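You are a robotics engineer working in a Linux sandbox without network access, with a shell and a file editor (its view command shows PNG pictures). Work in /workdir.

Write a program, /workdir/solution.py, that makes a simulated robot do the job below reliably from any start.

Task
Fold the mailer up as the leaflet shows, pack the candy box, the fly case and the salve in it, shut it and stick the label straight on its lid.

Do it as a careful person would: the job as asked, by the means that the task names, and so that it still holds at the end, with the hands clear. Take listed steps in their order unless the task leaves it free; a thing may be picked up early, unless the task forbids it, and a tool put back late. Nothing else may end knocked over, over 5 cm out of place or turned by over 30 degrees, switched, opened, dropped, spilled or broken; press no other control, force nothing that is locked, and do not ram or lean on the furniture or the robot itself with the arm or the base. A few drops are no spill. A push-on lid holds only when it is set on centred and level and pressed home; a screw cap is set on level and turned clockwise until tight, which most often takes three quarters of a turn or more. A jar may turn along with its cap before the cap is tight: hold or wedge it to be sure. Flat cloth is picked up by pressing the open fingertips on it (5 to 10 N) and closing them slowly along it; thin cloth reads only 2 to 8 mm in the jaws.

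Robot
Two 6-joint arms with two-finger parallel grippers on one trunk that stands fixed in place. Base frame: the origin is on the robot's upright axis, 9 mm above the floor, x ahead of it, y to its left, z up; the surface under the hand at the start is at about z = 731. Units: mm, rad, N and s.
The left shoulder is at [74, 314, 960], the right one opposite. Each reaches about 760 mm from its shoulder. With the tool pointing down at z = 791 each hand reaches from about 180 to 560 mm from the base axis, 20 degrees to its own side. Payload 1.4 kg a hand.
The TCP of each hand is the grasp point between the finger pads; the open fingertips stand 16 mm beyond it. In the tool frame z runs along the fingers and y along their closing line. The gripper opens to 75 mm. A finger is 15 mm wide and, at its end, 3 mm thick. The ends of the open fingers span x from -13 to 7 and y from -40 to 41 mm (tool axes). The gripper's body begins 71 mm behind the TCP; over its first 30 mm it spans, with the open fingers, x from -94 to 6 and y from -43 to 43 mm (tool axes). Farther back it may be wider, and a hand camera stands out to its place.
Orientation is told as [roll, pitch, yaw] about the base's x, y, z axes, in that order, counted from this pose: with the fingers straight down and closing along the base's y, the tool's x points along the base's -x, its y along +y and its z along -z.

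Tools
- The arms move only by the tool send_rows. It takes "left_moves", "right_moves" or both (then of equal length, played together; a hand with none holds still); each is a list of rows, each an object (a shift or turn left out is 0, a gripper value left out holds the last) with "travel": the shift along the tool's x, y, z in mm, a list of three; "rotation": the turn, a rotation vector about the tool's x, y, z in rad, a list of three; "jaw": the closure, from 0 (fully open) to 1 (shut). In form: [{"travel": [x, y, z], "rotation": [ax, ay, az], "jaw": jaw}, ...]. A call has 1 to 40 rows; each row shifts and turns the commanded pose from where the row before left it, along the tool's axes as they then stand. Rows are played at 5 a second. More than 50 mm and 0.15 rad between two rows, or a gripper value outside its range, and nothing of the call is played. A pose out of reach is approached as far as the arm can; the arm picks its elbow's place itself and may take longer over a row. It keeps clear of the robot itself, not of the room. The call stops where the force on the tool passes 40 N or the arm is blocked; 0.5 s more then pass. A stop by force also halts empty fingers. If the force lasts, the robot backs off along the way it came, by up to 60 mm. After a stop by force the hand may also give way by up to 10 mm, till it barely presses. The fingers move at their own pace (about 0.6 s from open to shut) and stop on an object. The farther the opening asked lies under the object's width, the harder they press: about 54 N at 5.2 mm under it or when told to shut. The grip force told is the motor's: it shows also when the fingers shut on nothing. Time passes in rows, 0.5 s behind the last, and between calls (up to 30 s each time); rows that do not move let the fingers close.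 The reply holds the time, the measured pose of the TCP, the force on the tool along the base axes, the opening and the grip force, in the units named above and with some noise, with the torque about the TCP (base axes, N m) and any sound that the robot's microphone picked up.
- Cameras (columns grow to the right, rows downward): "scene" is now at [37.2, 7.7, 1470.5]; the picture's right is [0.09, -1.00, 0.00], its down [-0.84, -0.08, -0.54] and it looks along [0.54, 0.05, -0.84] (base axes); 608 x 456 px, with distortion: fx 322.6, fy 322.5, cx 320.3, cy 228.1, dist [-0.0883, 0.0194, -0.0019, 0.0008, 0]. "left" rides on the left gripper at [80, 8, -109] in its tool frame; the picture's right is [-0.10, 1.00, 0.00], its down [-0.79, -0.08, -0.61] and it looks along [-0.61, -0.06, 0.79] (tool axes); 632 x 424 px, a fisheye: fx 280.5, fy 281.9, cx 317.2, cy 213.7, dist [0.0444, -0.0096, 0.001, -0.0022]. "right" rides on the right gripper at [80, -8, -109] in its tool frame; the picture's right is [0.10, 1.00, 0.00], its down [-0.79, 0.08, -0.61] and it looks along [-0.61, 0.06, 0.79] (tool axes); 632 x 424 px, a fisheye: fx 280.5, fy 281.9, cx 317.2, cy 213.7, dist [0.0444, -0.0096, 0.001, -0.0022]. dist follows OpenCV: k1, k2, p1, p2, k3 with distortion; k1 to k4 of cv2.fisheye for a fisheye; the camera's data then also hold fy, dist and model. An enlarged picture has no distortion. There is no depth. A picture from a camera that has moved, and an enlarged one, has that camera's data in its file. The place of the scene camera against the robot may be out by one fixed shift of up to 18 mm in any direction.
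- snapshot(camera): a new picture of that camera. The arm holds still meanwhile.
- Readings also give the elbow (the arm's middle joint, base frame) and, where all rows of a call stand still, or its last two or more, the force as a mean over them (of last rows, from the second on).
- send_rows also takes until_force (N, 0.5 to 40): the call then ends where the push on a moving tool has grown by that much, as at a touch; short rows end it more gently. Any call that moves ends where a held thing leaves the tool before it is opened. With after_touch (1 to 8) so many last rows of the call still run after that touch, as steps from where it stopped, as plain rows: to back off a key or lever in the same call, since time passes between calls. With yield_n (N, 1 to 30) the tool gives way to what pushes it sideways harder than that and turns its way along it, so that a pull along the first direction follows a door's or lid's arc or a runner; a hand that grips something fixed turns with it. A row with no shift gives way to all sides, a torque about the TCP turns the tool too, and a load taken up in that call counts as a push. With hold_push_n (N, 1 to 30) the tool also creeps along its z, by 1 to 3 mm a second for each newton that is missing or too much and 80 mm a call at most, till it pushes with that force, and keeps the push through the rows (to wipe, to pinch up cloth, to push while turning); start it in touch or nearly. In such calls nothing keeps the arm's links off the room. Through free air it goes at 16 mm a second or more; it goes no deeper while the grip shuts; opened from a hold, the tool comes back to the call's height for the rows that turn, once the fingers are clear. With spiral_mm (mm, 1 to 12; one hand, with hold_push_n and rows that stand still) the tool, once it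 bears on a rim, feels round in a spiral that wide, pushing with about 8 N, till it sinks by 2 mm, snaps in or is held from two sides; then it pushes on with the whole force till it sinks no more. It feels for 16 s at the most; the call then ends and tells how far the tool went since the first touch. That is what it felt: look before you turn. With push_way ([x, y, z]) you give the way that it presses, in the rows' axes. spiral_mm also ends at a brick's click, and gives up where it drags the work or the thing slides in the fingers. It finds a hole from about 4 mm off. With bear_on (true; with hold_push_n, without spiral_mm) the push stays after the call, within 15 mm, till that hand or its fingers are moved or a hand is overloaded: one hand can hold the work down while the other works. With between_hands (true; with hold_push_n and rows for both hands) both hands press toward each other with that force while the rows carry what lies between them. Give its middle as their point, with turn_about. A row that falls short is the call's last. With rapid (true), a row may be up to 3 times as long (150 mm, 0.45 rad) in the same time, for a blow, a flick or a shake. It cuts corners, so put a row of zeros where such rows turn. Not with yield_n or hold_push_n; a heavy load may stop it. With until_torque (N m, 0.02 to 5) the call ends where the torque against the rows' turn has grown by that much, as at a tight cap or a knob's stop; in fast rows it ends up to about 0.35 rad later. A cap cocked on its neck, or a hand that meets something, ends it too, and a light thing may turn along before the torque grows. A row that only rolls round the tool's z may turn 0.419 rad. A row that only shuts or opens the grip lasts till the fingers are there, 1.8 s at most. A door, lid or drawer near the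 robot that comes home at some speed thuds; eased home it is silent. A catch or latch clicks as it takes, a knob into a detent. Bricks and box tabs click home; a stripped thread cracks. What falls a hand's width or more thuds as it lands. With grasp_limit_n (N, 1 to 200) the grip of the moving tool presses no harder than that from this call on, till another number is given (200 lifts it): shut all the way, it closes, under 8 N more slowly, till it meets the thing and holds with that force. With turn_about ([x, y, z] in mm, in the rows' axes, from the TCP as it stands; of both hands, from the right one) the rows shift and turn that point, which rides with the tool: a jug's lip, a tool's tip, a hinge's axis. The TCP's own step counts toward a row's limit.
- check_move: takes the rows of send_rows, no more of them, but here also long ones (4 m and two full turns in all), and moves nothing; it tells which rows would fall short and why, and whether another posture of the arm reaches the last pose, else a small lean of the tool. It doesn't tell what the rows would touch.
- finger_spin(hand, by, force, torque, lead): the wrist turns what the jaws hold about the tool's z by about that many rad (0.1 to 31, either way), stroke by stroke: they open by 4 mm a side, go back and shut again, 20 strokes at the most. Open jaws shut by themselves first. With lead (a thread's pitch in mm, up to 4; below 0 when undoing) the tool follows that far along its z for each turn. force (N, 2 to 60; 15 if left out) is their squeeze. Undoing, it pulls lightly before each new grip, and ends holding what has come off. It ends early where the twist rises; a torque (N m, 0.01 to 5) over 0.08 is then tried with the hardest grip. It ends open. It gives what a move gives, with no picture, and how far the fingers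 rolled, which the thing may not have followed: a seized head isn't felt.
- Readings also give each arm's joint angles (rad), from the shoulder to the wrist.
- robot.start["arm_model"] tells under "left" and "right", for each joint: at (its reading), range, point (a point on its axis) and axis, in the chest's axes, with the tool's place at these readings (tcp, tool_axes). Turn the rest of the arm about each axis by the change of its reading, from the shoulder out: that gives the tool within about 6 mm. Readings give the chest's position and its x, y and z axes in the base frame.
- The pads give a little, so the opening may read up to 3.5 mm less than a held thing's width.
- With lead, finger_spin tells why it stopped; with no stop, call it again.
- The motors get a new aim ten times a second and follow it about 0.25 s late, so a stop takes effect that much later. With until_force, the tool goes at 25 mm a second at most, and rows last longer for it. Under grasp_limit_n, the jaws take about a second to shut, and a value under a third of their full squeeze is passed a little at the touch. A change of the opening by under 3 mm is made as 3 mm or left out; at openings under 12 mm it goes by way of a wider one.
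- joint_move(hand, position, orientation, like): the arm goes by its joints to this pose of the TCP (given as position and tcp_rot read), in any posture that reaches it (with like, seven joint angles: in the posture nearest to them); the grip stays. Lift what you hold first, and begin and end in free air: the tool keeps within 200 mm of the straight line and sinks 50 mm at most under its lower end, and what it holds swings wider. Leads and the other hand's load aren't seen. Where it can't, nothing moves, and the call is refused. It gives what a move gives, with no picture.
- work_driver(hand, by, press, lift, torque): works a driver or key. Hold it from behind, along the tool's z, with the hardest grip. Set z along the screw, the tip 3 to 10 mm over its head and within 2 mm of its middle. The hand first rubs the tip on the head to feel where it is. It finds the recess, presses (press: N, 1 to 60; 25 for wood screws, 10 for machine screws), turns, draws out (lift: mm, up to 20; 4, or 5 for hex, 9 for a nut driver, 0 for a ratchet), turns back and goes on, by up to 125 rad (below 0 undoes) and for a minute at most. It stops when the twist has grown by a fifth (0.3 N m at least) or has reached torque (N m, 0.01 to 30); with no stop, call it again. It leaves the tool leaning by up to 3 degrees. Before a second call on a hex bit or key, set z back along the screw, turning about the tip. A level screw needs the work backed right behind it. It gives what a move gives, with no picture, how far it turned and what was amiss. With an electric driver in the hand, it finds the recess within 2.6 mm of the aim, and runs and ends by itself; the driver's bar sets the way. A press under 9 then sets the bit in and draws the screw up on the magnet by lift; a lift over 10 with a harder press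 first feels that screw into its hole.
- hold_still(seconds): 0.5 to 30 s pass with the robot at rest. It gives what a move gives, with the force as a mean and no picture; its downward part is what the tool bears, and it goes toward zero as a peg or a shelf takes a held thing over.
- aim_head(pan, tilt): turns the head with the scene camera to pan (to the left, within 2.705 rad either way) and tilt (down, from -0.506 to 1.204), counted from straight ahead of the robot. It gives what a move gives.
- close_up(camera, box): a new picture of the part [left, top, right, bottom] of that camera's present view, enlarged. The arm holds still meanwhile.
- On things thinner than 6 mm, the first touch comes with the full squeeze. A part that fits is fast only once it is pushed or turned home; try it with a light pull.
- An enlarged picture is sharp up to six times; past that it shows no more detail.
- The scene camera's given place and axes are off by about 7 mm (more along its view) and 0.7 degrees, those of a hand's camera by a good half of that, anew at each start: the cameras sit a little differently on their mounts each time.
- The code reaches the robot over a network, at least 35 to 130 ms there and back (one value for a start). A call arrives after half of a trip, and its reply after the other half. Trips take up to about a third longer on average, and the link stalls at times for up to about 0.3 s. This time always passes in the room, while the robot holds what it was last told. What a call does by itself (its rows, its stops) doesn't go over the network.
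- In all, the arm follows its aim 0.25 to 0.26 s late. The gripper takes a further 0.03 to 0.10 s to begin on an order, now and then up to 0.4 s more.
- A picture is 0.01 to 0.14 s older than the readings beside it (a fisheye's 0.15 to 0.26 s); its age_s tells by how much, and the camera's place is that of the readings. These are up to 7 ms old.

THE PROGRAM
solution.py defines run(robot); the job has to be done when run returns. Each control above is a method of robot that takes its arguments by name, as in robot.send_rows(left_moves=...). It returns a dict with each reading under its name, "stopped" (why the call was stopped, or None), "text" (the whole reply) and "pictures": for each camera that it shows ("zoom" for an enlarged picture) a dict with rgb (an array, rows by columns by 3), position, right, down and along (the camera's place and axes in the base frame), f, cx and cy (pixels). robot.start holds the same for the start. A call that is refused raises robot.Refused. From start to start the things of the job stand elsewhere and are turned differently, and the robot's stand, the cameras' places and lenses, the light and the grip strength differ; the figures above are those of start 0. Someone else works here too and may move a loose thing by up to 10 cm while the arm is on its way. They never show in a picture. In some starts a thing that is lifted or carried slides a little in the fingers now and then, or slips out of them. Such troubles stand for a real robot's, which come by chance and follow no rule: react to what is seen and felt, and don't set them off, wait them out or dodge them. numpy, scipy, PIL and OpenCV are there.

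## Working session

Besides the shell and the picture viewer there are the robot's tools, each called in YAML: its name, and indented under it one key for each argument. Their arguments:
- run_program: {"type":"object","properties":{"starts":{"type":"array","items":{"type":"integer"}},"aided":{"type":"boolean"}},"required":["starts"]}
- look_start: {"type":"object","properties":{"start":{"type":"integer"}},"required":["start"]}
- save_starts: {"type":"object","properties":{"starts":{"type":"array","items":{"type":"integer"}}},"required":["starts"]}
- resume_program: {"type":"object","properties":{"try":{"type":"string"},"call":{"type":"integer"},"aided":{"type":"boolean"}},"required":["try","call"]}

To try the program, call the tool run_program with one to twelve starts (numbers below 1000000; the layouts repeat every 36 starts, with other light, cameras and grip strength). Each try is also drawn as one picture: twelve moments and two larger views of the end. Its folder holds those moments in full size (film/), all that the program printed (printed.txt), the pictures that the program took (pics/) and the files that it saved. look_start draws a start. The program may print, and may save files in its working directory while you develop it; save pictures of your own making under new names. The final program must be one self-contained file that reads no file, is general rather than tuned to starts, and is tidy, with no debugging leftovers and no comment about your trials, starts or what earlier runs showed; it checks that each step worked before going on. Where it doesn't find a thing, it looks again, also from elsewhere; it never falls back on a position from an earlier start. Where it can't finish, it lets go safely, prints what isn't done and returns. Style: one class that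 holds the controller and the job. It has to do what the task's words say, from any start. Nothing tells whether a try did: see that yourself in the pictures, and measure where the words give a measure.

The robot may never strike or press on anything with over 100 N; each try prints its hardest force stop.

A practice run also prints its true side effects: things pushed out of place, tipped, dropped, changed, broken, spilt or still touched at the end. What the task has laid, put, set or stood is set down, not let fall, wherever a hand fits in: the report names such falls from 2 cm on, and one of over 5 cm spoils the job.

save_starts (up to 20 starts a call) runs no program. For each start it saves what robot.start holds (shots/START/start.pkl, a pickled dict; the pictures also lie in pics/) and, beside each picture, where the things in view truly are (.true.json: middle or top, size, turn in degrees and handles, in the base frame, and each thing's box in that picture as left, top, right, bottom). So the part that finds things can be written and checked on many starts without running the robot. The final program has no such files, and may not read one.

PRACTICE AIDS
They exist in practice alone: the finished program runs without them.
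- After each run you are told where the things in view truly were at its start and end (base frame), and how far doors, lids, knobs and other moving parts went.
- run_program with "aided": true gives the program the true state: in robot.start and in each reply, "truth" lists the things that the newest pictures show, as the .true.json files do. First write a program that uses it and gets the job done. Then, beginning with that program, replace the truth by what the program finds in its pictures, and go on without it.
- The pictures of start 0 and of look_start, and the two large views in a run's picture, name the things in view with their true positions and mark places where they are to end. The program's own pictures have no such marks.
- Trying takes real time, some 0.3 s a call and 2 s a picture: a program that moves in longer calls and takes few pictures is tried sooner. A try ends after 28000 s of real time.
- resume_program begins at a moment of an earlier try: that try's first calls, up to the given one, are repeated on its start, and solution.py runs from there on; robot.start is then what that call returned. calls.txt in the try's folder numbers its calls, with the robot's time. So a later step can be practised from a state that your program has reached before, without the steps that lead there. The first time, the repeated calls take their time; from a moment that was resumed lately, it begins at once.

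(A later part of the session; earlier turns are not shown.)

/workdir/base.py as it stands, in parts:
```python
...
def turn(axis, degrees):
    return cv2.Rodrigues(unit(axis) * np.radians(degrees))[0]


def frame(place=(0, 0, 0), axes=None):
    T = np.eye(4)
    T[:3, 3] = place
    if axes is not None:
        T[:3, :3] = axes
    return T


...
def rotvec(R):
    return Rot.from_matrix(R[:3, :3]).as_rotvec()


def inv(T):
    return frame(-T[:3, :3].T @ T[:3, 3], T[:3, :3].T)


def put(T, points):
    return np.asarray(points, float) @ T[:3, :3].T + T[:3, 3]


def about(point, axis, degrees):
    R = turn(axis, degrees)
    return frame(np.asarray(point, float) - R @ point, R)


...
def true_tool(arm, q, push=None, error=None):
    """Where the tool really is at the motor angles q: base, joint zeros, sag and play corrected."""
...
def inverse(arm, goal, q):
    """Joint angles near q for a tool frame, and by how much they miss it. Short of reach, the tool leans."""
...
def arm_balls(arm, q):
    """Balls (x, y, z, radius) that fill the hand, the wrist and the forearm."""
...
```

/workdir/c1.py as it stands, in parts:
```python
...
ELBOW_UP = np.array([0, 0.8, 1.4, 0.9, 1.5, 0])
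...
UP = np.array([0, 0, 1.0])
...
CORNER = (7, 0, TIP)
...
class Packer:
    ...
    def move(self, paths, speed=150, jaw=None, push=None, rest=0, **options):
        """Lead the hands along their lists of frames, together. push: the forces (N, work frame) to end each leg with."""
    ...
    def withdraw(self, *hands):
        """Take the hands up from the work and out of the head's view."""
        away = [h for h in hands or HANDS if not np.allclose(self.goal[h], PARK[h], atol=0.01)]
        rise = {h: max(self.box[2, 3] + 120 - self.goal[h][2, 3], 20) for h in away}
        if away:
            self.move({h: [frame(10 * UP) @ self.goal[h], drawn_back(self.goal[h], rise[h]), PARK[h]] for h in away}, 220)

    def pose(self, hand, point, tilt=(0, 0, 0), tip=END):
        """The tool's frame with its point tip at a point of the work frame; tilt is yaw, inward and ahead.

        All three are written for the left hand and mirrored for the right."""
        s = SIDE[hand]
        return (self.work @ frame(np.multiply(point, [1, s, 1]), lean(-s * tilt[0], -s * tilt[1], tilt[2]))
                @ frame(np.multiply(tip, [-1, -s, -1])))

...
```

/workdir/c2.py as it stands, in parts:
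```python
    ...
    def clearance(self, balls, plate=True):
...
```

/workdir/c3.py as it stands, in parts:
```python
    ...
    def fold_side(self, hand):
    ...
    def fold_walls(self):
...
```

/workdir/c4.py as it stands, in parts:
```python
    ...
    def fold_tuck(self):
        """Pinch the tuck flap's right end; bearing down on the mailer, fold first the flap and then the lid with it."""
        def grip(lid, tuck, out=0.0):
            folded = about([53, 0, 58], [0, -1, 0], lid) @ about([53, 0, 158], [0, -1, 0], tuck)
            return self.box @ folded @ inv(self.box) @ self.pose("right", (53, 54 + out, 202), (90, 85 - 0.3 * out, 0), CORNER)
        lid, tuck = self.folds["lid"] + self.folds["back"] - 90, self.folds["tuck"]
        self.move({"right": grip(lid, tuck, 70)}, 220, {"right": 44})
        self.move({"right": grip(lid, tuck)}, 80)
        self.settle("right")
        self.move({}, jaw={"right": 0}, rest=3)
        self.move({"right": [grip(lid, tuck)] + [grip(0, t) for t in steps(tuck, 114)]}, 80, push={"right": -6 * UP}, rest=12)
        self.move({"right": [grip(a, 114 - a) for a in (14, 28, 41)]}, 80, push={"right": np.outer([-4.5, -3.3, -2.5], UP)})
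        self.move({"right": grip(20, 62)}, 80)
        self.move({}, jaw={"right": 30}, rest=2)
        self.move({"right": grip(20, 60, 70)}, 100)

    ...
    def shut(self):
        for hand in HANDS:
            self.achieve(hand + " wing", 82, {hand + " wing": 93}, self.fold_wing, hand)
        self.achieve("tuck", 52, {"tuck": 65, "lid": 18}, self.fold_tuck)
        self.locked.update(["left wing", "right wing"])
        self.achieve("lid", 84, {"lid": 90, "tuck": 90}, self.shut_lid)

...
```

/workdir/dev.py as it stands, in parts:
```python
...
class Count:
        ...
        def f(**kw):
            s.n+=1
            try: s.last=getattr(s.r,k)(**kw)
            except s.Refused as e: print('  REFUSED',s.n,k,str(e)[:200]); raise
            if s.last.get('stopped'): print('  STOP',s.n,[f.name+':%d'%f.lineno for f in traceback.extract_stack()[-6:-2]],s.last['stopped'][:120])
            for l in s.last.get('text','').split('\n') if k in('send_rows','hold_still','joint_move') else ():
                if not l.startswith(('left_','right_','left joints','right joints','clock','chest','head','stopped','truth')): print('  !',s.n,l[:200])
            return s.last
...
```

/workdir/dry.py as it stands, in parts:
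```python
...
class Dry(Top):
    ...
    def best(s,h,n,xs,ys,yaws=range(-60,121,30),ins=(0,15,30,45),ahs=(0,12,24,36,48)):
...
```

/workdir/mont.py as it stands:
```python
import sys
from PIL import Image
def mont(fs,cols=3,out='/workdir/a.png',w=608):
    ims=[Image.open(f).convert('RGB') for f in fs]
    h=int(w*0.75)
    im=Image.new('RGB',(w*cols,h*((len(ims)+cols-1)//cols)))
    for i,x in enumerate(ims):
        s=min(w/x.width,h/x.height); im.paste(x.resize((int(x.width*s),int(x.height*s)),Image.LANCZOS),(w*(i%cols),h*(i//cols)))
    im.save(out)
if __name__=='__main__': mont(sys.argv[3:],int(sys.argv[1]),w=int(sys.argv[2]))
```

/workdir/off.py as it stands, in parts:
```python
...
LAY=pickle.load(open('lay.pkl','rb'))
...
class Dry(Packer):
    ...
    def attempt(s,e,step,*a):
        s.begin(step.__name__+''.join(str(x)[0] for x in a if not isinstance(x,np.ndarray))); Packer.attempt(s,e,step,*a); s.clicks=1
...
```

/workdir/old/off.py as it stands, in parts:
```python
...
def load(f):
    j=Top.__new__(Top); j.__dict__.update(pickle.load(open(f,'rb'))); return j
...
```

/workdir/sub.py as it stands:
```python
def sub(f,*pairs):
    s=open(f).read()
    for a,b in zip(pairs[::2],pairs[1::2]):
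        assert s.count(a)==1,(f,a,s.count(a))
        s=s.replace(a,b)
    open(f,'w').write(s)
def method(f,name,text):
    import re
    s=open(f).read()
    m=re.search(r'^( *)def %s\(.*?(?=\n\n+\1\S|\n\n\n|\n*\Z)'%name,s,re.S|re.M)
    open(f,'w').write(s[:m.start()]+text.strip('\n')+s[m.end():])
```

```bash
cd /workdir && cat > t.py <<'EOF'
exec(open('off.py').read())
np.set_printoptions(precision=1)
for x,y,a in ((450,0,5),(450,0,10),(450,60,5),(450,60,10),(450,60,15),(480,60,10),(415,130,10),(415,130,15),(450,130,10),(415,230,10)):
  j=Dry(x,y,a)
  for i in (85,88):
    def grip(lid, tuck, out=0.0):
            folded = about([53, 0, 58], [0, -1, 0], lid) @ about([53, 0, 158], [0, -1, 0], tuck)
            return j.box @ folded @ inv(j.box) @ j.pose("right", (53, 54 + out, 202), (90, i - 0.3 * out, 0), CORNER)
    out=[]; j.withdraw()
    for w in ((0,0,70),(0,0),(0,40),(0,80),(0,114),(20,94),(41,73),(20,62),(20,60,70)):
        j.move({'right':grip(*w)}); q=j.q['right']; out.append('%3.0f(%.1f)'%(57*np.linalg.norm(rotvec(inv(grip(*w))@true_tool(j.arm['right'],q))),q[4]))
    print(x,y,a,i,*out)
EOF
OMP_NUM_THREADS=1 python3 t.py
```

```text
450 0 5 85   0(0.5)   0(0.1)   0(0.2)   0(0.2)   2(0.2)   6(0.2)  12(0.2)   0(0.2)   0(0.5)
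450 0 5 88   0(0.4)   0(0.1)   0(0.1)   0(0.1)   1(0.1)   4(0.1)  11(0.1)   0(0.1)   0(0.4)
450 0 10 85   2(0.5)   0(0.1)   0(0.1)   0(0.1)   2(0.1)   3(0.1)   9(0.1)   0(0.1)   0(0.3)
450 0 10 88   3(0.4)   0(0.0)   0(0.0)   1(0.0)   1(0.0)   2(0.0)   8(0.0)   1(0.0)   0(0.3)
450 60 5 85   0(0.5)   0(0.2)   0(0.3)   0(0.3)   2(0.3)   4(0.3)   9(0.3)   0(0.4)   0(0.7)
450 60 5 88   0(0.4)   0(0.2)   0(0.2)   0(0.3)   1(0.3)   2(0.3)   8(0.3)   0(0.3)   0(0.6)
450 60 10 85   0(0.5)   0(0.1)   0(0.2)   0(0.2)   1(0.2)   3(0.2)   7(0.2)   0(0.2)   0(0.5)
450 60 10 88   0(0.4)   0(0.1)   0(0.1)   0(0.2)   0(0.2)   1(0.2)   5(0.2)   0(0.2)   0(0.4)
450 60 15 85  12(0.3)   0(0.1)   0(0.1)   0(0.1)   1(0.1)   2(0.1)   4(0.1)   0(0.1)   0(0.4)
450 60 15 88  11(0.3)   0(0.0)   0(0.1)   0(0.1)   0(0.1)   1(0.1)   2(0.1)   0(0.1)   0(0.3)
480 60 10 85   4(0.5)   0(0.1)   0(0.2)   0(0.2)   0(0.2)   2(0.2)   3(0.2)   0(0.2)   0(0.5)
480 60 10 88   4(0.4)   0(0.1)   0(0.1)   0(0.1)   0(0.1)   0(0.1)   1(0.2)   0(0.2)   0(0.4)
415 130 10 85   0(0.5)   0(0.3)   0(0.4)   0(0.4)   1(0.4)   3(0.4)   7(0.4)   0(0.5)   0(0.8)
415 130 10 88   0(0.4)   0(0.3)   0(0.3)   0(0.4)   0(0.4)   2(0.4)   6(0.4)   0(0.4)   0(0.7)
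415 130 15 85   0(0.5)   0(0.2)   0(0.3)   0(0.3)   0(0.3)   2(0.3)   5(0.3)   0(0.3)   0(0.6)
415 130 15 88   0(0.4)   0(0.2)   0(0.2)   0(0.2)   0(0.2)   1(0.3)   3(0.3)   0(0.3)   0(0.6)
450 130 10 85   0(0.5)   0(0.3)   0(0.3)   0(0.4)   0(0.4)   2(0.4)   4(0.4)   0(0.4)   0(0.7)
450 130 10 88   0(0.4)   0(0.2)   0(0.3)   0(0.3)   0(0.3)   0(0.3)   2(0.4)   0(0.3)   0(0.7)
415 230 10 85   0(0.6)   0(0.4)   0(0.6)   0(0.6)   0(0.6)   0(0.6)   2(0.7)   0(0.7)   0(1.0)
415 230 10 88   0(0.5)   0(0.4)   0(0.5)   0(0.6)   0(0.5)   0(0.6)   0(0.6)   0(0.6)   0(1.0)
```

```bash
cd /workdir && python3 - <<'EOF'
from sub import *
sub('c4.py','(90, 85 - 0.3 * out, 0)','(90, 87 - 0.2 * out, 0)','[grip(a, 114 - a) for a in (14, 28, 41)]','[grip(a, 102 - a) for a in (10, 22, 34)]','[-4.5, -3.3, -2.5]','[-4.5, -3.5, -2.8]','grip(20, 62)','grip(18, 62)','grip(20, 60, 70)','grip(18, 60, 70)')
EOF
cat > t.py <<'EOF'
exec(open('off.py').read())
j=Dry(450,0,0); j.fold_walls(); j.fold_side('left'); A=j.log
j=Dry(445,100,8); j.folds.update(back=89.5,front=89.5); j.locked={'back'}; j.attempt({},j.shift,j.box); j.fold_side('right'); j.shut(); j.attempt({},j.smooth_label,j.box@frame([0,-20,60])); B=j.log
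W={k:B[k] for k in('shift','fold_wingl')}; del B['fold_wingl']
rng=np.random.default_rng(0)
for name,L,hd in (('flat',A,0),('right',B,8),('wing',W,8)):
    b=np.vstack([np.c_[x,np.full(len(x),i)] for i,c in enumerate(L.values()) for x in c['balls']]); b=b[(b[:,2]<260)&(np.abs(b[:,1])<340)]
    b=b[np.unique(np.round(b[:,:4]/8),axis=0,return_index=True)[1]]
    rows=[]
    for _ in range(1500):
        l=LAY[rng.integers(36)]; t=l['T']['label']; k=rng.integers(2)
        j.leaflet=l['leaf'] if k else None; j.feeder=None if k else frame(t['centre'],turn(UP,t['yaw']+90))
        T=frame([rng.uniform(410,470),rng.uniform(-120,230),l['box'][2,3]],turn(UP,hd+rng.uniform(-5,5)))
        g=j.clearance(np.c_[put(T,b[:,:3]),b[:,3]][:,None],False)
        if -10<g.min()<25: rows.append(g-g.min())
    G=np.array(rows); best=np.full(len(G),40.); print(name,G.shape)
    for _ in range(9):
        k=(np.minimum(G,best[:,None])**2).sum(0).argmin(); best=np.minimum(best,G[:,k]); print('  ',b[k,:4].round(),list(L)[int(b[k,4])],'%.1f %.0f'%(best.mean(),np.percentile(best,97)))
EOF
OMP_NUM_THREADS=1 python3 t.py
```

```text
flat (287, 14527)
   [137. 148. 260.  36.] crease_wall1 27.3 40
   [  97. -216.  114.   13.] lift_back 22.4 40
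   [226. -61.  30.   9.] lift_back 16.7 40
   [ 67. 269.  82.  20.] fold_earl1 13.4 40
   [ -50. -195.  108.   20.] bend_front 9.6 40
   [ 204. -186.  110.   33.] lift_back 7.1 31
   [144. 228. 248.  13.] nudge_wallsl 5.7 28
   [ 57. 301. 146.  20.] fold_earl1 5.0 24
   [  40. -156.   40.   20.] crease_wall1 4.0 20
right (200, 11687)
   [  59. -269.   82.   20.] fold_earr1 26.9 40
   [ 136. -123.  237.   36.] shut_lid 22.1 40
   [ 70.  67. 253.  36.] smooth_label 17.1 40
   [-115. -253.  109.   45.] fold_tuck 12.8 40
   [101. -64. 103.  13.] shut_lid 10.3 40
   [  75. -189.   75.   20.] shut_lid 8.6 30
   [ 16. 150. 111.  20.] smooth_label 7.5 26
   [  25. -266.   88.   20.] fold_earr1 5.4 24
   [ 139. -211.  237.   36.] shut_lid 4.6 21
wing (107, 1447)
   [102. 217. 194.  13.] fold_wingl 19.9 40
   [ -37. -108.   94.    9.] fold_wingl 11.6 40
   [ 65. 303. 149.  20.] fold_wingl 6.2 33
   [ -91. -125.  101.   13.] fold_wingl 4.2 12
   [100. 188. 173.  13.] fold_wingl 2.1 12
   [ 63. 275. 128.  20.] fold_wingl 1.1 11
   [-22. -90.  50.   9.] fold_wingl 0.6 5
   [ 47. 324. 163.  20.] fold_wingl 0.4 4
   [-181.  -94.   60.   20.] fold_wingl 0.3 4
```

```bash
cd /workdir && cat > t.py <<'EOF'
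exec(open('off.py').read())
arm,out=pickle.load(open(glob.glob('runs/079*/probe.pkl')[0],'rb')); A=arm['right']; A['error']=0*A['error']
D=[]
for y,z,t,T,d,text in out:
    m=re.search(r'\(row (\d+): ([^;]*);',text)
    if m and ('body' not in m.group(2) or m.group(1)=='1'): continue
    k=int(m.group(1))-1.5 if m else 38
    q,miss=inverse(A,frame(k*d)@T,inverse(A,T,ELBOW_UP)[0])
    if miss<1: D.append((y,z,t,bool(m),arm_balls(A,q)))
def gaps(p,b):
    B=np.c_[b[:,0]-p[0],np.abs(b[:,1])-p[1],np.maximum(b[:,2]-p[2],p[3]-b[:,2])]
    return np.linalg.norm(np.maximum(B,0),axis=1)+np.minimum(B.max(1),0)-b[:,3]
def res(p): return [gaps(p,b).min() if hit else min(gaps(p,b).min(),0) for *_,hit,b in D]
f=least_squares(res,[152,415,880,790],loss='soft_l1',f_scale=3); print(f.x)
for d,r in zip(D,f.fun):
    if abs(r)>9: k=gaps(f.x,d[-1]).argmin(); print(d[:4],round(r),k,d[-1][k])
EOF
OMP_NUM_THREADS=1 python3 t.py; rm -f a.png; python3 mont.py 2 608 shots/{12,22}/pics/*scene.png
```

```text
[157.8 420.5 866.7 795.8]
(0, 745, (90, 40, 30), True) -10 3 [173.  -58.7 883.4  33. ]
(0, 790, (90, 0, 55), True) -12 3 [168.   44.  885.2  33. ]
(0, 830, (90, 40, 30), True) -13 10 [ 165.  -131.6  853.    20. ]
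(-120, 745, (90, 40, 30), True) -10 3 [ 173.  -178.7  883.4   33. ]
(-120, 790, (90, 0, 55), True) -12 3 [168.  -76.  885.2  33. ]
(-120, 830, (90, 40, 30), True) -13 10 [ 165.  -251.6  853.    20. ]
(-200, 790, (90, 0, 55), True) -12 3 [ 168.  -156.   885.2   33. ]
(-200, 870, (0, 0, 40), True) 18 10 [  58.3 -200.   905.1   20. ]
(-280, 790, (0, 0, 0), True) 21 10 [ 114. -280.  908.   20.]
(-280, 830, (0, 0, 0), True) 60 11 [ 227. -280.  822.    9.]
(-280, 870, (0, 0, 0), True) 52 11 [ 219. -280.  862.    9.]
(-280, 870, (0, 0, 40), True) 18 10 [ 122.3 -280.   905.1   20. ]
(-360, 790, (0, 0, 0), True) 9 28 [ 180. -327.  868.   13.]
(-360, 870, (0, 0, 40), True) 18 10 [  98.3 -360.   905.1   20. ]
(-440, 700, (0, 0, 40), True) 10 47 [ 172.3 -413.3  919.4   45. ]
(-440, 830, (0, 0, 0), True) 15 11 [ 171. -440.  822.    9.]
(-520, 700, (0, 0, 65), True) 12 47 [ 179.4 -472.9  857.1   45. ]
```

View /workdir/a.png

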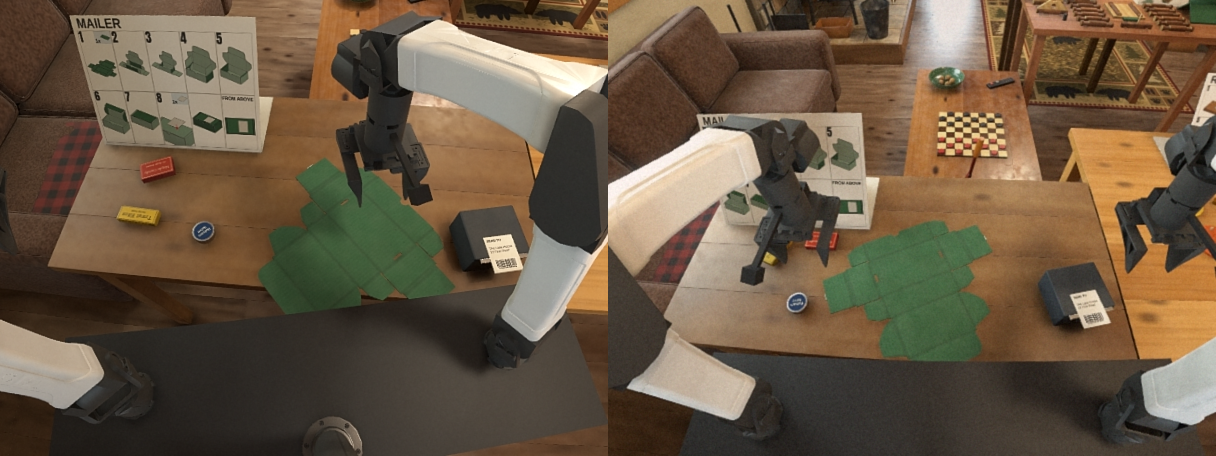

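```bash
cd /workdir && ls && wc -l base.py card.py vis.py track.py things.py c1.py c2.py c3.py c4.py dev.py off.py all.py && cat c4.py
```

```text
a.png
all.py
an1.py
an2.py
an3.py
an4.py
an5.py
b.png
base.py
c1.py
c2.py
c3.py
c4.py
cal_all.pkl
card.py
ctl.py
data29.pkl
dev.py
dry.py
e.py
e1.py
geo.py
job.py
last.sh
lay.pkl
m0.png
m1.png
m2.png
mk.py
mkdata.py
mont.py
o1.txt
o2.txt
off.py
old
pics
rect.py
runs
shots
solution.py
start0
sub.py
summ.py
t.py
t2.py
things.py
top.py
tr.py
track.py
tt.py
vis.py
  190 base.py
   39 card.py
   97 vis.py
  141 track.py
   75 things.py
  265 c1.py
  156 c2.py
  264 c3.py
  347 c4.py
   80 dev.py
   57 off.py
    7 all.py
 1718 total

    # Making room

    def drawbacks(self, places, room):
        """How badly each of these frames of the mailer suits work that needs this room."""
        balls = np.array([np.c_[put(T, room[:, :3]), room[:, 3]] for T in places])
        centres = np.array([T[:3, 3] for T in places])
        stretch = np.max([np.linalg.norm((centres - self.arm[h]["point"][0])[:, :2], axis=1) for h in HANDS], 0)
        lacks = [25 - self.clearance(balls), 105 - put(inv(self.table), centres)[:, 0],
                 1.2 * (440 - centres[:, 0]), 0.3 * (stretch - 475), [1.5 * abs(heading(T)) for T in places]]
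        return np.linalg.norm(np.maximum(lacks, 0), axis=0)

    def best_place(self, room):
        places = [frame([x, y, self.box[2, 3]], turn(UP, a))
                  for x in range(380, 521, 8) for y in range(-200, 241, 8) for a in (-10, -5, 0, 5)]
        return places[np.argmin(self.drawbacks(places, room))]

    def slide(self, goal):
        """One stroke of two fingertips that takes the flat blank toward a frame."""
        before, start = self.box, put(self.box, MIDDLE)
        shift, angle = put(goal, MIDDLE) - start, np.clip(heading(inv(before) @ goal), -50, 50)
        self.work = frame(start)

        def spot(h, t, z=1.5):
            return t * shift + turn(UP, (t - 0.5) * angle) @ [0, 95 * SIDE[h], z]

        def poses(places):
            return {h: [self.pose(h, spot(h, t, z) * [1, SIDE[h], 1], (50, 25, 12)) for t, z in places] for h in HANDS}
        self.move(poses([(0, 120), (0, 8)]), 200, dict.fromkeys(HANDS, 0))
        self.move(poses([(0, 1.5)]), 20, push=dict.fromkeys(HANDS, -4 * UP))
        times = np.r_[0.01, np.linspace(0, 1, 7)[1:]]
        self.move(poses([(t, 1.5) for t in times]), 60,
                  push={h: [3 * unit(spot(h, t + 0.01) - spot(h, t)) - 4 * UP for t in times] for h in HANDS})
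        self.move(poses([(1, 4), (1, 60)]), 150)
        self.box = frame(shift) @ about(start, UP, angle) @ before

    def place_blank(self):
        """Turn the blank where there is room for that, and slide it to where both hands can work on it."""
        goal = self.best_place(ROOM_FLAT)
        route, start = [goal], put(self.box, MIDDLE)
        if abs(heading(inv(self.box) @ goal)) > 40:
            spots = start + np.mgrid[-120:121:10, -120:121:10, :1].reshape(3, -1).T
            gaps = self.clearance(np.c_[spots, np.full(len(spots), 230)][:, None], plate=False)
            lacks = [15 - gaps, 150 - put(inv(self.table), spots)[:, 0], 350 - spots[:, 0], 0.1 * np.linalg.norm(spots - start, axis=1)]
            spot = spots[np.linalg.norm(np.maximum(lacks, 0), axis=0).argmin()]
            route = [frame(spot, T[:3, :3]) @ inv(frame(MIDDLE)) for T in (self.box, goal)] + route
        middles = [T @ frame(MIDDLE) for T in [self.box] + route]
        swept = np.vstack([put(between(A, B, t), RIM[::4] - MIDDLE) for A, B in zip(middles, middles[1:]) for t in steps(0, 1, 0.05)])
        for name in GOODS:
            for _ in range(3):
                thing = self.find(name)
                if np.abs(put(inv(thing), swept)[:, :2] / (np.array(PATCHES[name][0]) / 2 + 15)).max(1).min() > 1:
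                    break
                self.attempt({}, self.drag, name, thing, swept)
        for stop in route:
            for _ in range(6):
                if np.linalg.norm(put(stop, RIM) - put(self.box, RIM), axis=1).max() > 18:
                    self.attempt({}, self.slide, stop)
        if self.drawbacks([self.box], ROOM_FLAT)[0] > self.drawbacks([goal], ROOM_FLAT)[0] + 30:
            raise RuntimeError("the blank does not slide to its place")

    def shift(self, goal):
        """Take the mailer by its finished left side and slide it to a frame."""
        tilt = (0, 0, 30)
        self.come("left", [(-30, 110, 130), (-10, 90, 75), (-5, 90, 40)], tilt, jaw=40)
        self.go("left", (-5, 90, 40), tilt, jaw=0, rest=4, grasp_limit_n=18)
        self.box = self.work = goal
        self.go("left", (-5, 90, 40), tilt, speed=60)
        self.go("left", (-5, 90, 40), tilt, jaw=35, rest=2, grasp_limit_n=200)

    def place_box(self, room):
        goal = self.best_place(room)
        for _ in range(2):
            if np.subtract(*self.drawbacks([self.box, goal], room)) > 10:
                self.attempt({}, self.shift, goal)

    def drag(self, name, thing, taken):
        """Drag a thing with a fingertip to the nearest handy spot that is clear of the other things and of these points."""
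        start, others = thing[:3, 3], [self.find(other)[:3, 3] for other in GOODS if other != name and other not in self.packed]
        spots = start + np.mgrid[-240:241:12, -240:241:12, :1].reshape(3, -1).T
        spots = spots[np.linalg.norm(spots - start, axis=1) > 25]
        on_table, from_leaflet = put(inv(self.table), spots), put(inv(self.leaflet), spots)
        reach = np.linalg.norm((spots - self.arm["left"]["point"][0])[:, :2], axis=1)
        lacks = [70 - on_table[:, 0], from_leaflet[:, 0] + 90, from_leaflet[:, 1] - 340, 0.5 * (310 - spots[:, 0]),
                 0.5 * (reach - 430), 80 - cKDTree(taken).query(spots)[0], 0.1 * np.linalg.norm(spots - start, axis=1)]
        lacks += [0.5 * (gap - np.linalg.norm(start + t * (spots - start) - other, axis=1))
                  for other in others for t, gap in ((0.35, 70), (0.7, 70), (1, 105))]
        shift = spots[np.linalg.norm(np.maximum(lacks, 0), axis=0).argmin()] - start
        self.work = frame([*start[:2], self.box[2, 3] + 15.5])
        tilts = [(yaw, inward, ahead) for yaw in (0, 50, 100, 140) for inward in (0, -20, 20) for ahead in (0, -20, 20, 35)]
        tilt = max(tilts, key=lambda t: min(30, *(self.room("left", self.pose("left", p, t)) for p in (0 * UP, shift))) - np.abs(t).sum() / 50)
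        self.come("left", [110 * UP, 8 * UP], tilt)
        self.go("left", 0 * UP, tilt, speed=20, push=-3.5 * UP)
        self.go("left", [0.02 * shift, shift], tilt, speed=60, push=2 * unit(shift) - 3.5 * UP)
        self.go("left", [shift + 4 * UP, shift + 60 * UP], tilt)

    # Packing

    def grip_on(self, name, thing):
        """The left hand's best grip across a thing that lies on the table, or None if there is no room for one."""
        foot = frame([*thing[:2, 3], self.box[2, 3] - 1.5], thing[:3, :3])
        grips = [foot @ frame(axes=turn(UP, a)) @ GRIP for a in range(0, 360, 30 if name == "salve" else 180)]
        grips.sort(key=lambda G: abs(heading(G @ frame(axes=DOWN)) + 40))
        return next((G for G in grips if min(self.room("left", frame(z * UP) @ G) for z in (0, 80)) > 12), None)

    def pack(self, name, thing):
        """Pick a thing up, after a last look from close by, and set it down in the mailer."""
        width, place = GOODS[name]
        for _ in range(3):
            self.move({"left": frame(80 * UP) @ self.grip_on(name, thing)}, 200, {"left": 75}, rest=1)
            before, thing = thing, self.patch_near(self.hand_view("left"), name, thing[:3, 3], 160)
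            if thing is None or self.grip_on(name, thing) is None:
                return
            self.note('hand sees', name, (thing - before)[:2, 3], round(heading(thing) - heading(before)))
            if np.linalg.norm((thing - before)[:3, 3]) < 15:
                break
        grip = self.grip_on(name, frame(thing[:3, 3], (before if name == "salve" else thing)[:3, :3]))
        self.move({"left": frame(25 * UP) @ grip}, 120, {"left": width + 24})
        self.settle("left")
        self.move({"left": grip}, 50)
        self.move({}, jaw={"left": 0}, rest=4, grasp_limit_n=12)
        rest = self.box @ frame(place + 0.13 * width * UP, turn(UP, -90) @ turn([1, 0, 0], 15)) @ GRIP

        def above(*offsets):
            return [frame(self.box[:3, :3] @ offset) @ rest for offset in offsets]
        for path in ([frame(45 * UP) @ grip], above((-35, 165 - place[1], 85 - place[2]), (-22, 0, 80 - place[2]), (-4, 0, 20))):
            if abs(self.opening("left") - width) > 8:
                self.move({"left": self.goal["left"] if self.opening("left") < 8 else grip}, 100)
                return self.move({}, jaw={"left": 75}, rest=3, grasp_limit_n=200)
            self.move({"left": path}, 150)
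        self.settle("left")
        self.move({"left": rest}, 40, push={"left": -UP})
        self.move({}, jaw={"left": width + 12}, rest=3, grasp_limit_n=200)
        self.move({"left": above((-18, 0, 70), (-50, 60, 120))}, 150)

    def pack_all(self):
        for name, (_, place) in GOODS.items():
            for _ in range(6):
                thing = self.find(name)
                if self.grip_on(name, thing) is None:
                    self.attempt({}, self.drag, name, thing, put(self.box, RIM[RIM_PANEL == 0] * 2))
                    continue
                self.attempt({}, self.pack, name, thing)
                seen = self.patch_near(self.look(self.box[:3, 3], 90), name, self.box[:3, 3], 100, place[2] + 1.5, 20)
                if seen is not None and np.all(np.abs(put(inv(self.box), seen[:3, 3])[:2]) < (30, 60)):
                    self.packed.append(name)
                    break
            else:
                raise RuntimeError(f"the {name} does not get into the mailer")

    # Shutting

    def clamp(self, hand):
        """Hold the mailer down by a side."""
        self.come(hand, [(-40, 150, 120), (-30, 92, 75), (-18, 90, 43)], CLAMP_TILT, jaw=40)
        self.go(hand, (-18, 90, 43), CLAMP_TILT, jaw=0, rest=4, grasp_limit_n=18)
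        self.go(hand, (-18, 90, 43), CLAMP_TILT, push=-14 * UP)

    def unclamp(self, hand):
        self.go(hand, (-18, 90, 43), CLAMP_TILT)
        self.go(hand, (-18, 90, 43), CLAMP_TILT, jaw=30, rest=2, grasp_limit_n=200)
        self.go(hand, [(-30, 92, 75), (-45, 170, 130)], [CLAMP_TILT, (0, 0, 30)])

    def fold_wing(self, hand):
        def arc(e):
            c, s = np.cos(np.radians(e)), np.sin(np.radians(e))
            return np.array([55 - 35 * s + 5 * c, 82.2 + 35 * c + 8 * s, 108])

        def tilt(e):
            return 90, 50, np.interp(e, [0, 60], [5, 20])
        self.clamp(OTHER[hand])
        self.come(hand, [(20, 180, 150), (78, 160, 140), (75, 117, 108)], tilt(0))
        self.bend(hand, arc, [0, 20, 40, 60], tilt, 1, 5)
        self.bend(hand, arc, steps(60, 158, 24), tilt, 1.5, 4)
        self.wait(6)
        self.go(hand, [(15, 55, 110), (-6, 80, 112), (-10, 150, 150)], tilt(150))
        self.unclamp(OTHER[hand])

    def fold_tuck(self):
        """Pinch the tuck flap's right end; bearing down on the mailer, fold first the flap and then the lid with it."""
        def grip(lid, tuck, out=0.0):
            folded = about([53, 0, 58], [0, -1, 0], lid) @ about([53, 0, 158], [0, -1, 0], tuck)
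            return self.box @ folded @ inv(self.box) @ self.pose("right", (53, 54 + out, 202), (90, 87 - 0.2 * out, 0), CORNER)
        lid, tuck = self.folds["lid"] + self.folds["back"] - 90, self.folds["tuck"]
        self.move({"right": grip(lid, tuck, 70)}, 220, {"right": 44})
        self.move({"right": grip(lid, tuck)}, 80)
        self.settle("right")
        self.move({}, jaw={"right": 0}, rest=3)
        self.move({"right": [grip(lid, tuck)] + [grip(0, t) for t in steps(tuck, 114)]}, 80, push={"right": -6 * UP}, rest=12)
        self.move({"right": [grip(a, 102 - a) for a in (10, 22, 34)]}, 80, push={"right": np.outer([-4.5, -3.5, -2.8], UP)})
        self.move({"right": grip(18, 62)}, 80)
        self.move({}, jaw={"right": 30}, rest=2)
        self.move({"right": grip(18, 60, 70)}, 100)

    def shut_lid(self):
        """One fingertip on the lid and one on the tuck flap steer the flap in; the right hand backs the mailer."""
        back = (90, 52, 0)

        def fork(a, t, push, backing=0.0, up=0.0, speed=70):
            lid = about([52, 0, 58], [0, -1, 0], a)
            near = put(lid @ about([52, 0, 157.5], [0, -1, 0], t), (54, 12, 197.5))
            ahead, _, rise = (put(lid, (54, 12, 138)) - near) * (1, 1, 2**0.5)
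            jaw = np.hypot(ahead, rise)
            pose = self.pose("left", near + up * UP, (90 + np.degrees(np.arctan2(rise, ahead)), 45, 0), (7, -jaw / 2, TIP))
            self.move({"left": pose}, speed, {"left": jaw}, {"left": push, "right": (-backing, 0, 0)})
            return near[0] - self.tip("left", (7, -jaw / 2, TIP))[0]
        lid, tuck = self.folds["lid"] + self.folds["back"] - 90, self.folds["tuck"]
        self.come("right", [(20, 170, 150), (70, 130, 130), (72, 110, 70)], back)
        self.go("left", (-40, 110, 220), (60, 35, 10), speed=220)
        fork(lid, tuck, 0 * UP, up=25, speed=120)
        self.settle("left")
        for a, t, push in ((lid + 3, tuck, (0, 0, -0.5)), (36, 68, (0, 0, -1.5)), (47, 75, (1, 0, -2))):
            fork(max(a, lid), max(t, tuck), push)
        self.go("right", (68, -8, 42), back)
        self.go("right", (60, -8, 42), back, speed=30)
        force = 1.8
        for a, t in ((50, 87), (50, 98), (51, 108), (54, 112), (66, 110)):
            lag = fork(a, t, (force, 0, -2), max(0, force - 1.2)) + max(self.tip("right")[0] - 62, 0)
            force = np.clip(force + 0.8 * lag / sum(self.give(h, (1, 0, 0)) for h in HANDS), 0, 5)
        far = (7, 22, TIP)
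        self.move({"left": self.pose("left", (-20, -10, 78), (105, 45, 0), far), "right": self.pose("right", (75, 30, 60), back)},
                  60, {"left": 44}, {"left": -4 * UP})
        self.go("right", [(65, 50, 110), (30, 190, 140)], back)
        self.go("left", (-28, 0, 60), (85, 35, 0), far, 40, -8 * UP)
        self.wait(10 if self.tip("left", far)[2] < 68 else 0.5)
        self.go("left", [(-28, 0, 68), (-30, 30, 100), (-30, 200, 140)], (85, 35, 0), far)

    def shut(self):
        for hand in HANDS:
            self.achieve(hand + " wing", 82, {hand + " wing": 93}, self.fold_wing, hand)
        self.achieve("tuck", 52, {"tuck": 65, "lid": 18}, self.fold_tuck)
        self.locked.update(["left wing", "right wing"])
        self.achieve("lid", 84, {"lid": 90, "tuck": 90}, self.shut_lid)

    # The label

    def label_grip(self, hand, swing, label, forth=0.0, up=0.0, ahead=55):
        """The pinch on the near end of a label that lies in this frame, the fingers swung inward from along it."""
        s = SIDE[hand]
        spot = (-22 - abs(swing) / 18, s * swing / 6, 0)
        return (label @ frame(spot, turn(UP, -s * swing)) @ frame([forth, 0, up], lean(-s * 90, 0, ahead)) @ frame(-TIP * UP))

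    def stick_label(self):
        """Peel the label off its feeder, lay it on the lid from its far end on, and let go once it is pinned."""
        target = self.box @ frame((0, -20, 60))

        def ease(choice):
            poses = [self.label_grip(*choice, label, *where) for label, where in
                     ((self.feeder, (-35, 8)), (self.feeder, (0, 6)), (self.feeder, (20, 85)), (target, (12, 60)), (target, (-40, 6, 68)))]
            return min(25, *(self.room(choice[0], pose) for pose in poses)) - abs(choice[1]) / 8 - 3 * (choice[0] == "left")
        hand, swing = max(((h, a) for h in HANDS for a in range(-30, 91, 15)), key=ease)
        self.note('label by', hand, swing, ease((hand, swing)))
        other, s = OTHER[hand], SIDE[hand]

        def grip(label, *where):
            return self.label_grip(hand, swing, label, *where)
        self.move({hand: grip(self.feeder, -40, 80)}, 200, {hand: 30})
        self.move({hand: grip(self.feeder, -33, 7)}, 120)
        self.settle(hand)
        self.move({hand: grip(self.feeder, 0, 6)}, 50)
        self.settle(hand)
        self.move({}, jaw={hand: 0}, rest=3)
        self.move({hand: [grip(self.feeder @ frame(peel)) for peel in ((4, 0, 22), (17, 0, 45), (22, 0, 85))]}, 30)
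        if self.opening(hand) < 0.15:
            self.note('no label?')
        corners = [(37.5, y, 0) for y in (-30, 30)]
        length = put(inv(grip(np.eye(4), 0, 0, 90)), corners)[:, 2].max() - TIP + 4

        def sloping(slope, ahead, more=0.0):
            return grip(target, length * (1 - np.cos(np.radians(slope))) - 4, length * np.sin(np.radians(slope)) + more, ahead)
        self.move({hand: sloping(35, 55, 45)}, 120)
        self.work = target
        self.go(other, (10, 80, 50), (90, 55, 5), speed=200, jaw=0)
        self.move({hand: sloping(35, 55, 8)}, 50)
        self.settle(hand)
        self.move({hand: [sloping(*way) for way in ((35, 55), (25, 60), (14, 65), (5, 68))]}, 30)
        self.dab(other, 15, 0)
        lower = frame([0, 10 * s, 0])
        self.move({hand: grip(target, -4, 5, 68) @ lower}, 30, {hand: 20}, rest=2)
        self.move({hand: [grip(target, -24, 4, 68) @ lower, grip(target, -42, 6, 65) @ lower]}, 20)
        self.move({hand: grip(target, -40, 60, 45)}, 120)
        self.go(other, [(15, 0, 8), (5, 60, 60)], DAB_TILT, CORNER)

    def dab(self, hand, x, y):
        self.go(hand, [(x, y + 5, 22), (x, y, 8)], DAB_TILT, CORNER, jaw=0)
        self.go(hand, (x, y, -2), DAB_TILT, CORNER, 30, -6 * UP, rest=3)

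    def smooth_label(self, label):
        self.work = frame(label[:3, 3], self.box[:3, :3])
        self.go("left", (0, 60, 70), DAB_TILT, CORNER, 220)
        for x, y in ((0, 0), (-27, 0), (-28, 20), (0, 21), (28, 20), (28, -20), (0, -21), (-28, -20)):
            self.dab("left", x, y)
            self.go("left", (x, y, 12), DAB_TILT, CORNER, 60)

    def label_on_lid(self):
        top = put(self.box, 60 * UP)
        return self.patch_near(self.look(top, 90), "label", top, 130, -13.5)

    def label(self):
        for _ in range(3):
            self.feeder = self.find("label")
            self.attempt({}, self.stick_label)
            label = self.label_on_lid()
            if label is not None:
                break
        else:
            raise RuntimeError("the label does not get onto the lid")
        self.attempt({}, self.smooth_label, label)

    # The whole job

    def prepare(self):
        self.find_blank()
        self.find_room()
        for hand in HANDS:
            if not any(self.calibrate(hand) for _ in range(3)):
                raise RuntimeError(f"the {hand} hand's camera does not make out the blank")
        self.recentre()
        self.find_room()
        self.feeder = self.find("label")
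        self.place_blank()

    def fold_up(self):
        self.fold_walls()
        self.fold_side("left")
        self.place_box(ROOM_RIGHT)
        self.fold_side("right")
        self.place_box(ROOM_LAST)

    def do_job(self):
        stages = {"laying the blank ready": self.prepare, "folding it up": self.fold_up, "packing": self.pack_all,
                  "shutting the lid": self.shut, "sticking the label on": self.label}
        try:
            for name in list(stages):
                stages[name]()
                del stages[name]
        except (RuntimeError, self.robot.Refused) as trouble:
            print(f"Stopped, as {trouble}. Not done: {', '.join(stages)}.")
            with suppress(RuntimeError, self.robot.Refused):
                self.let_go()
                self.withdraw()
        else:
            print("The mailer is folded, packed, shut and labelled.")


def run(robot):
    Packer(robot).do_job()
```

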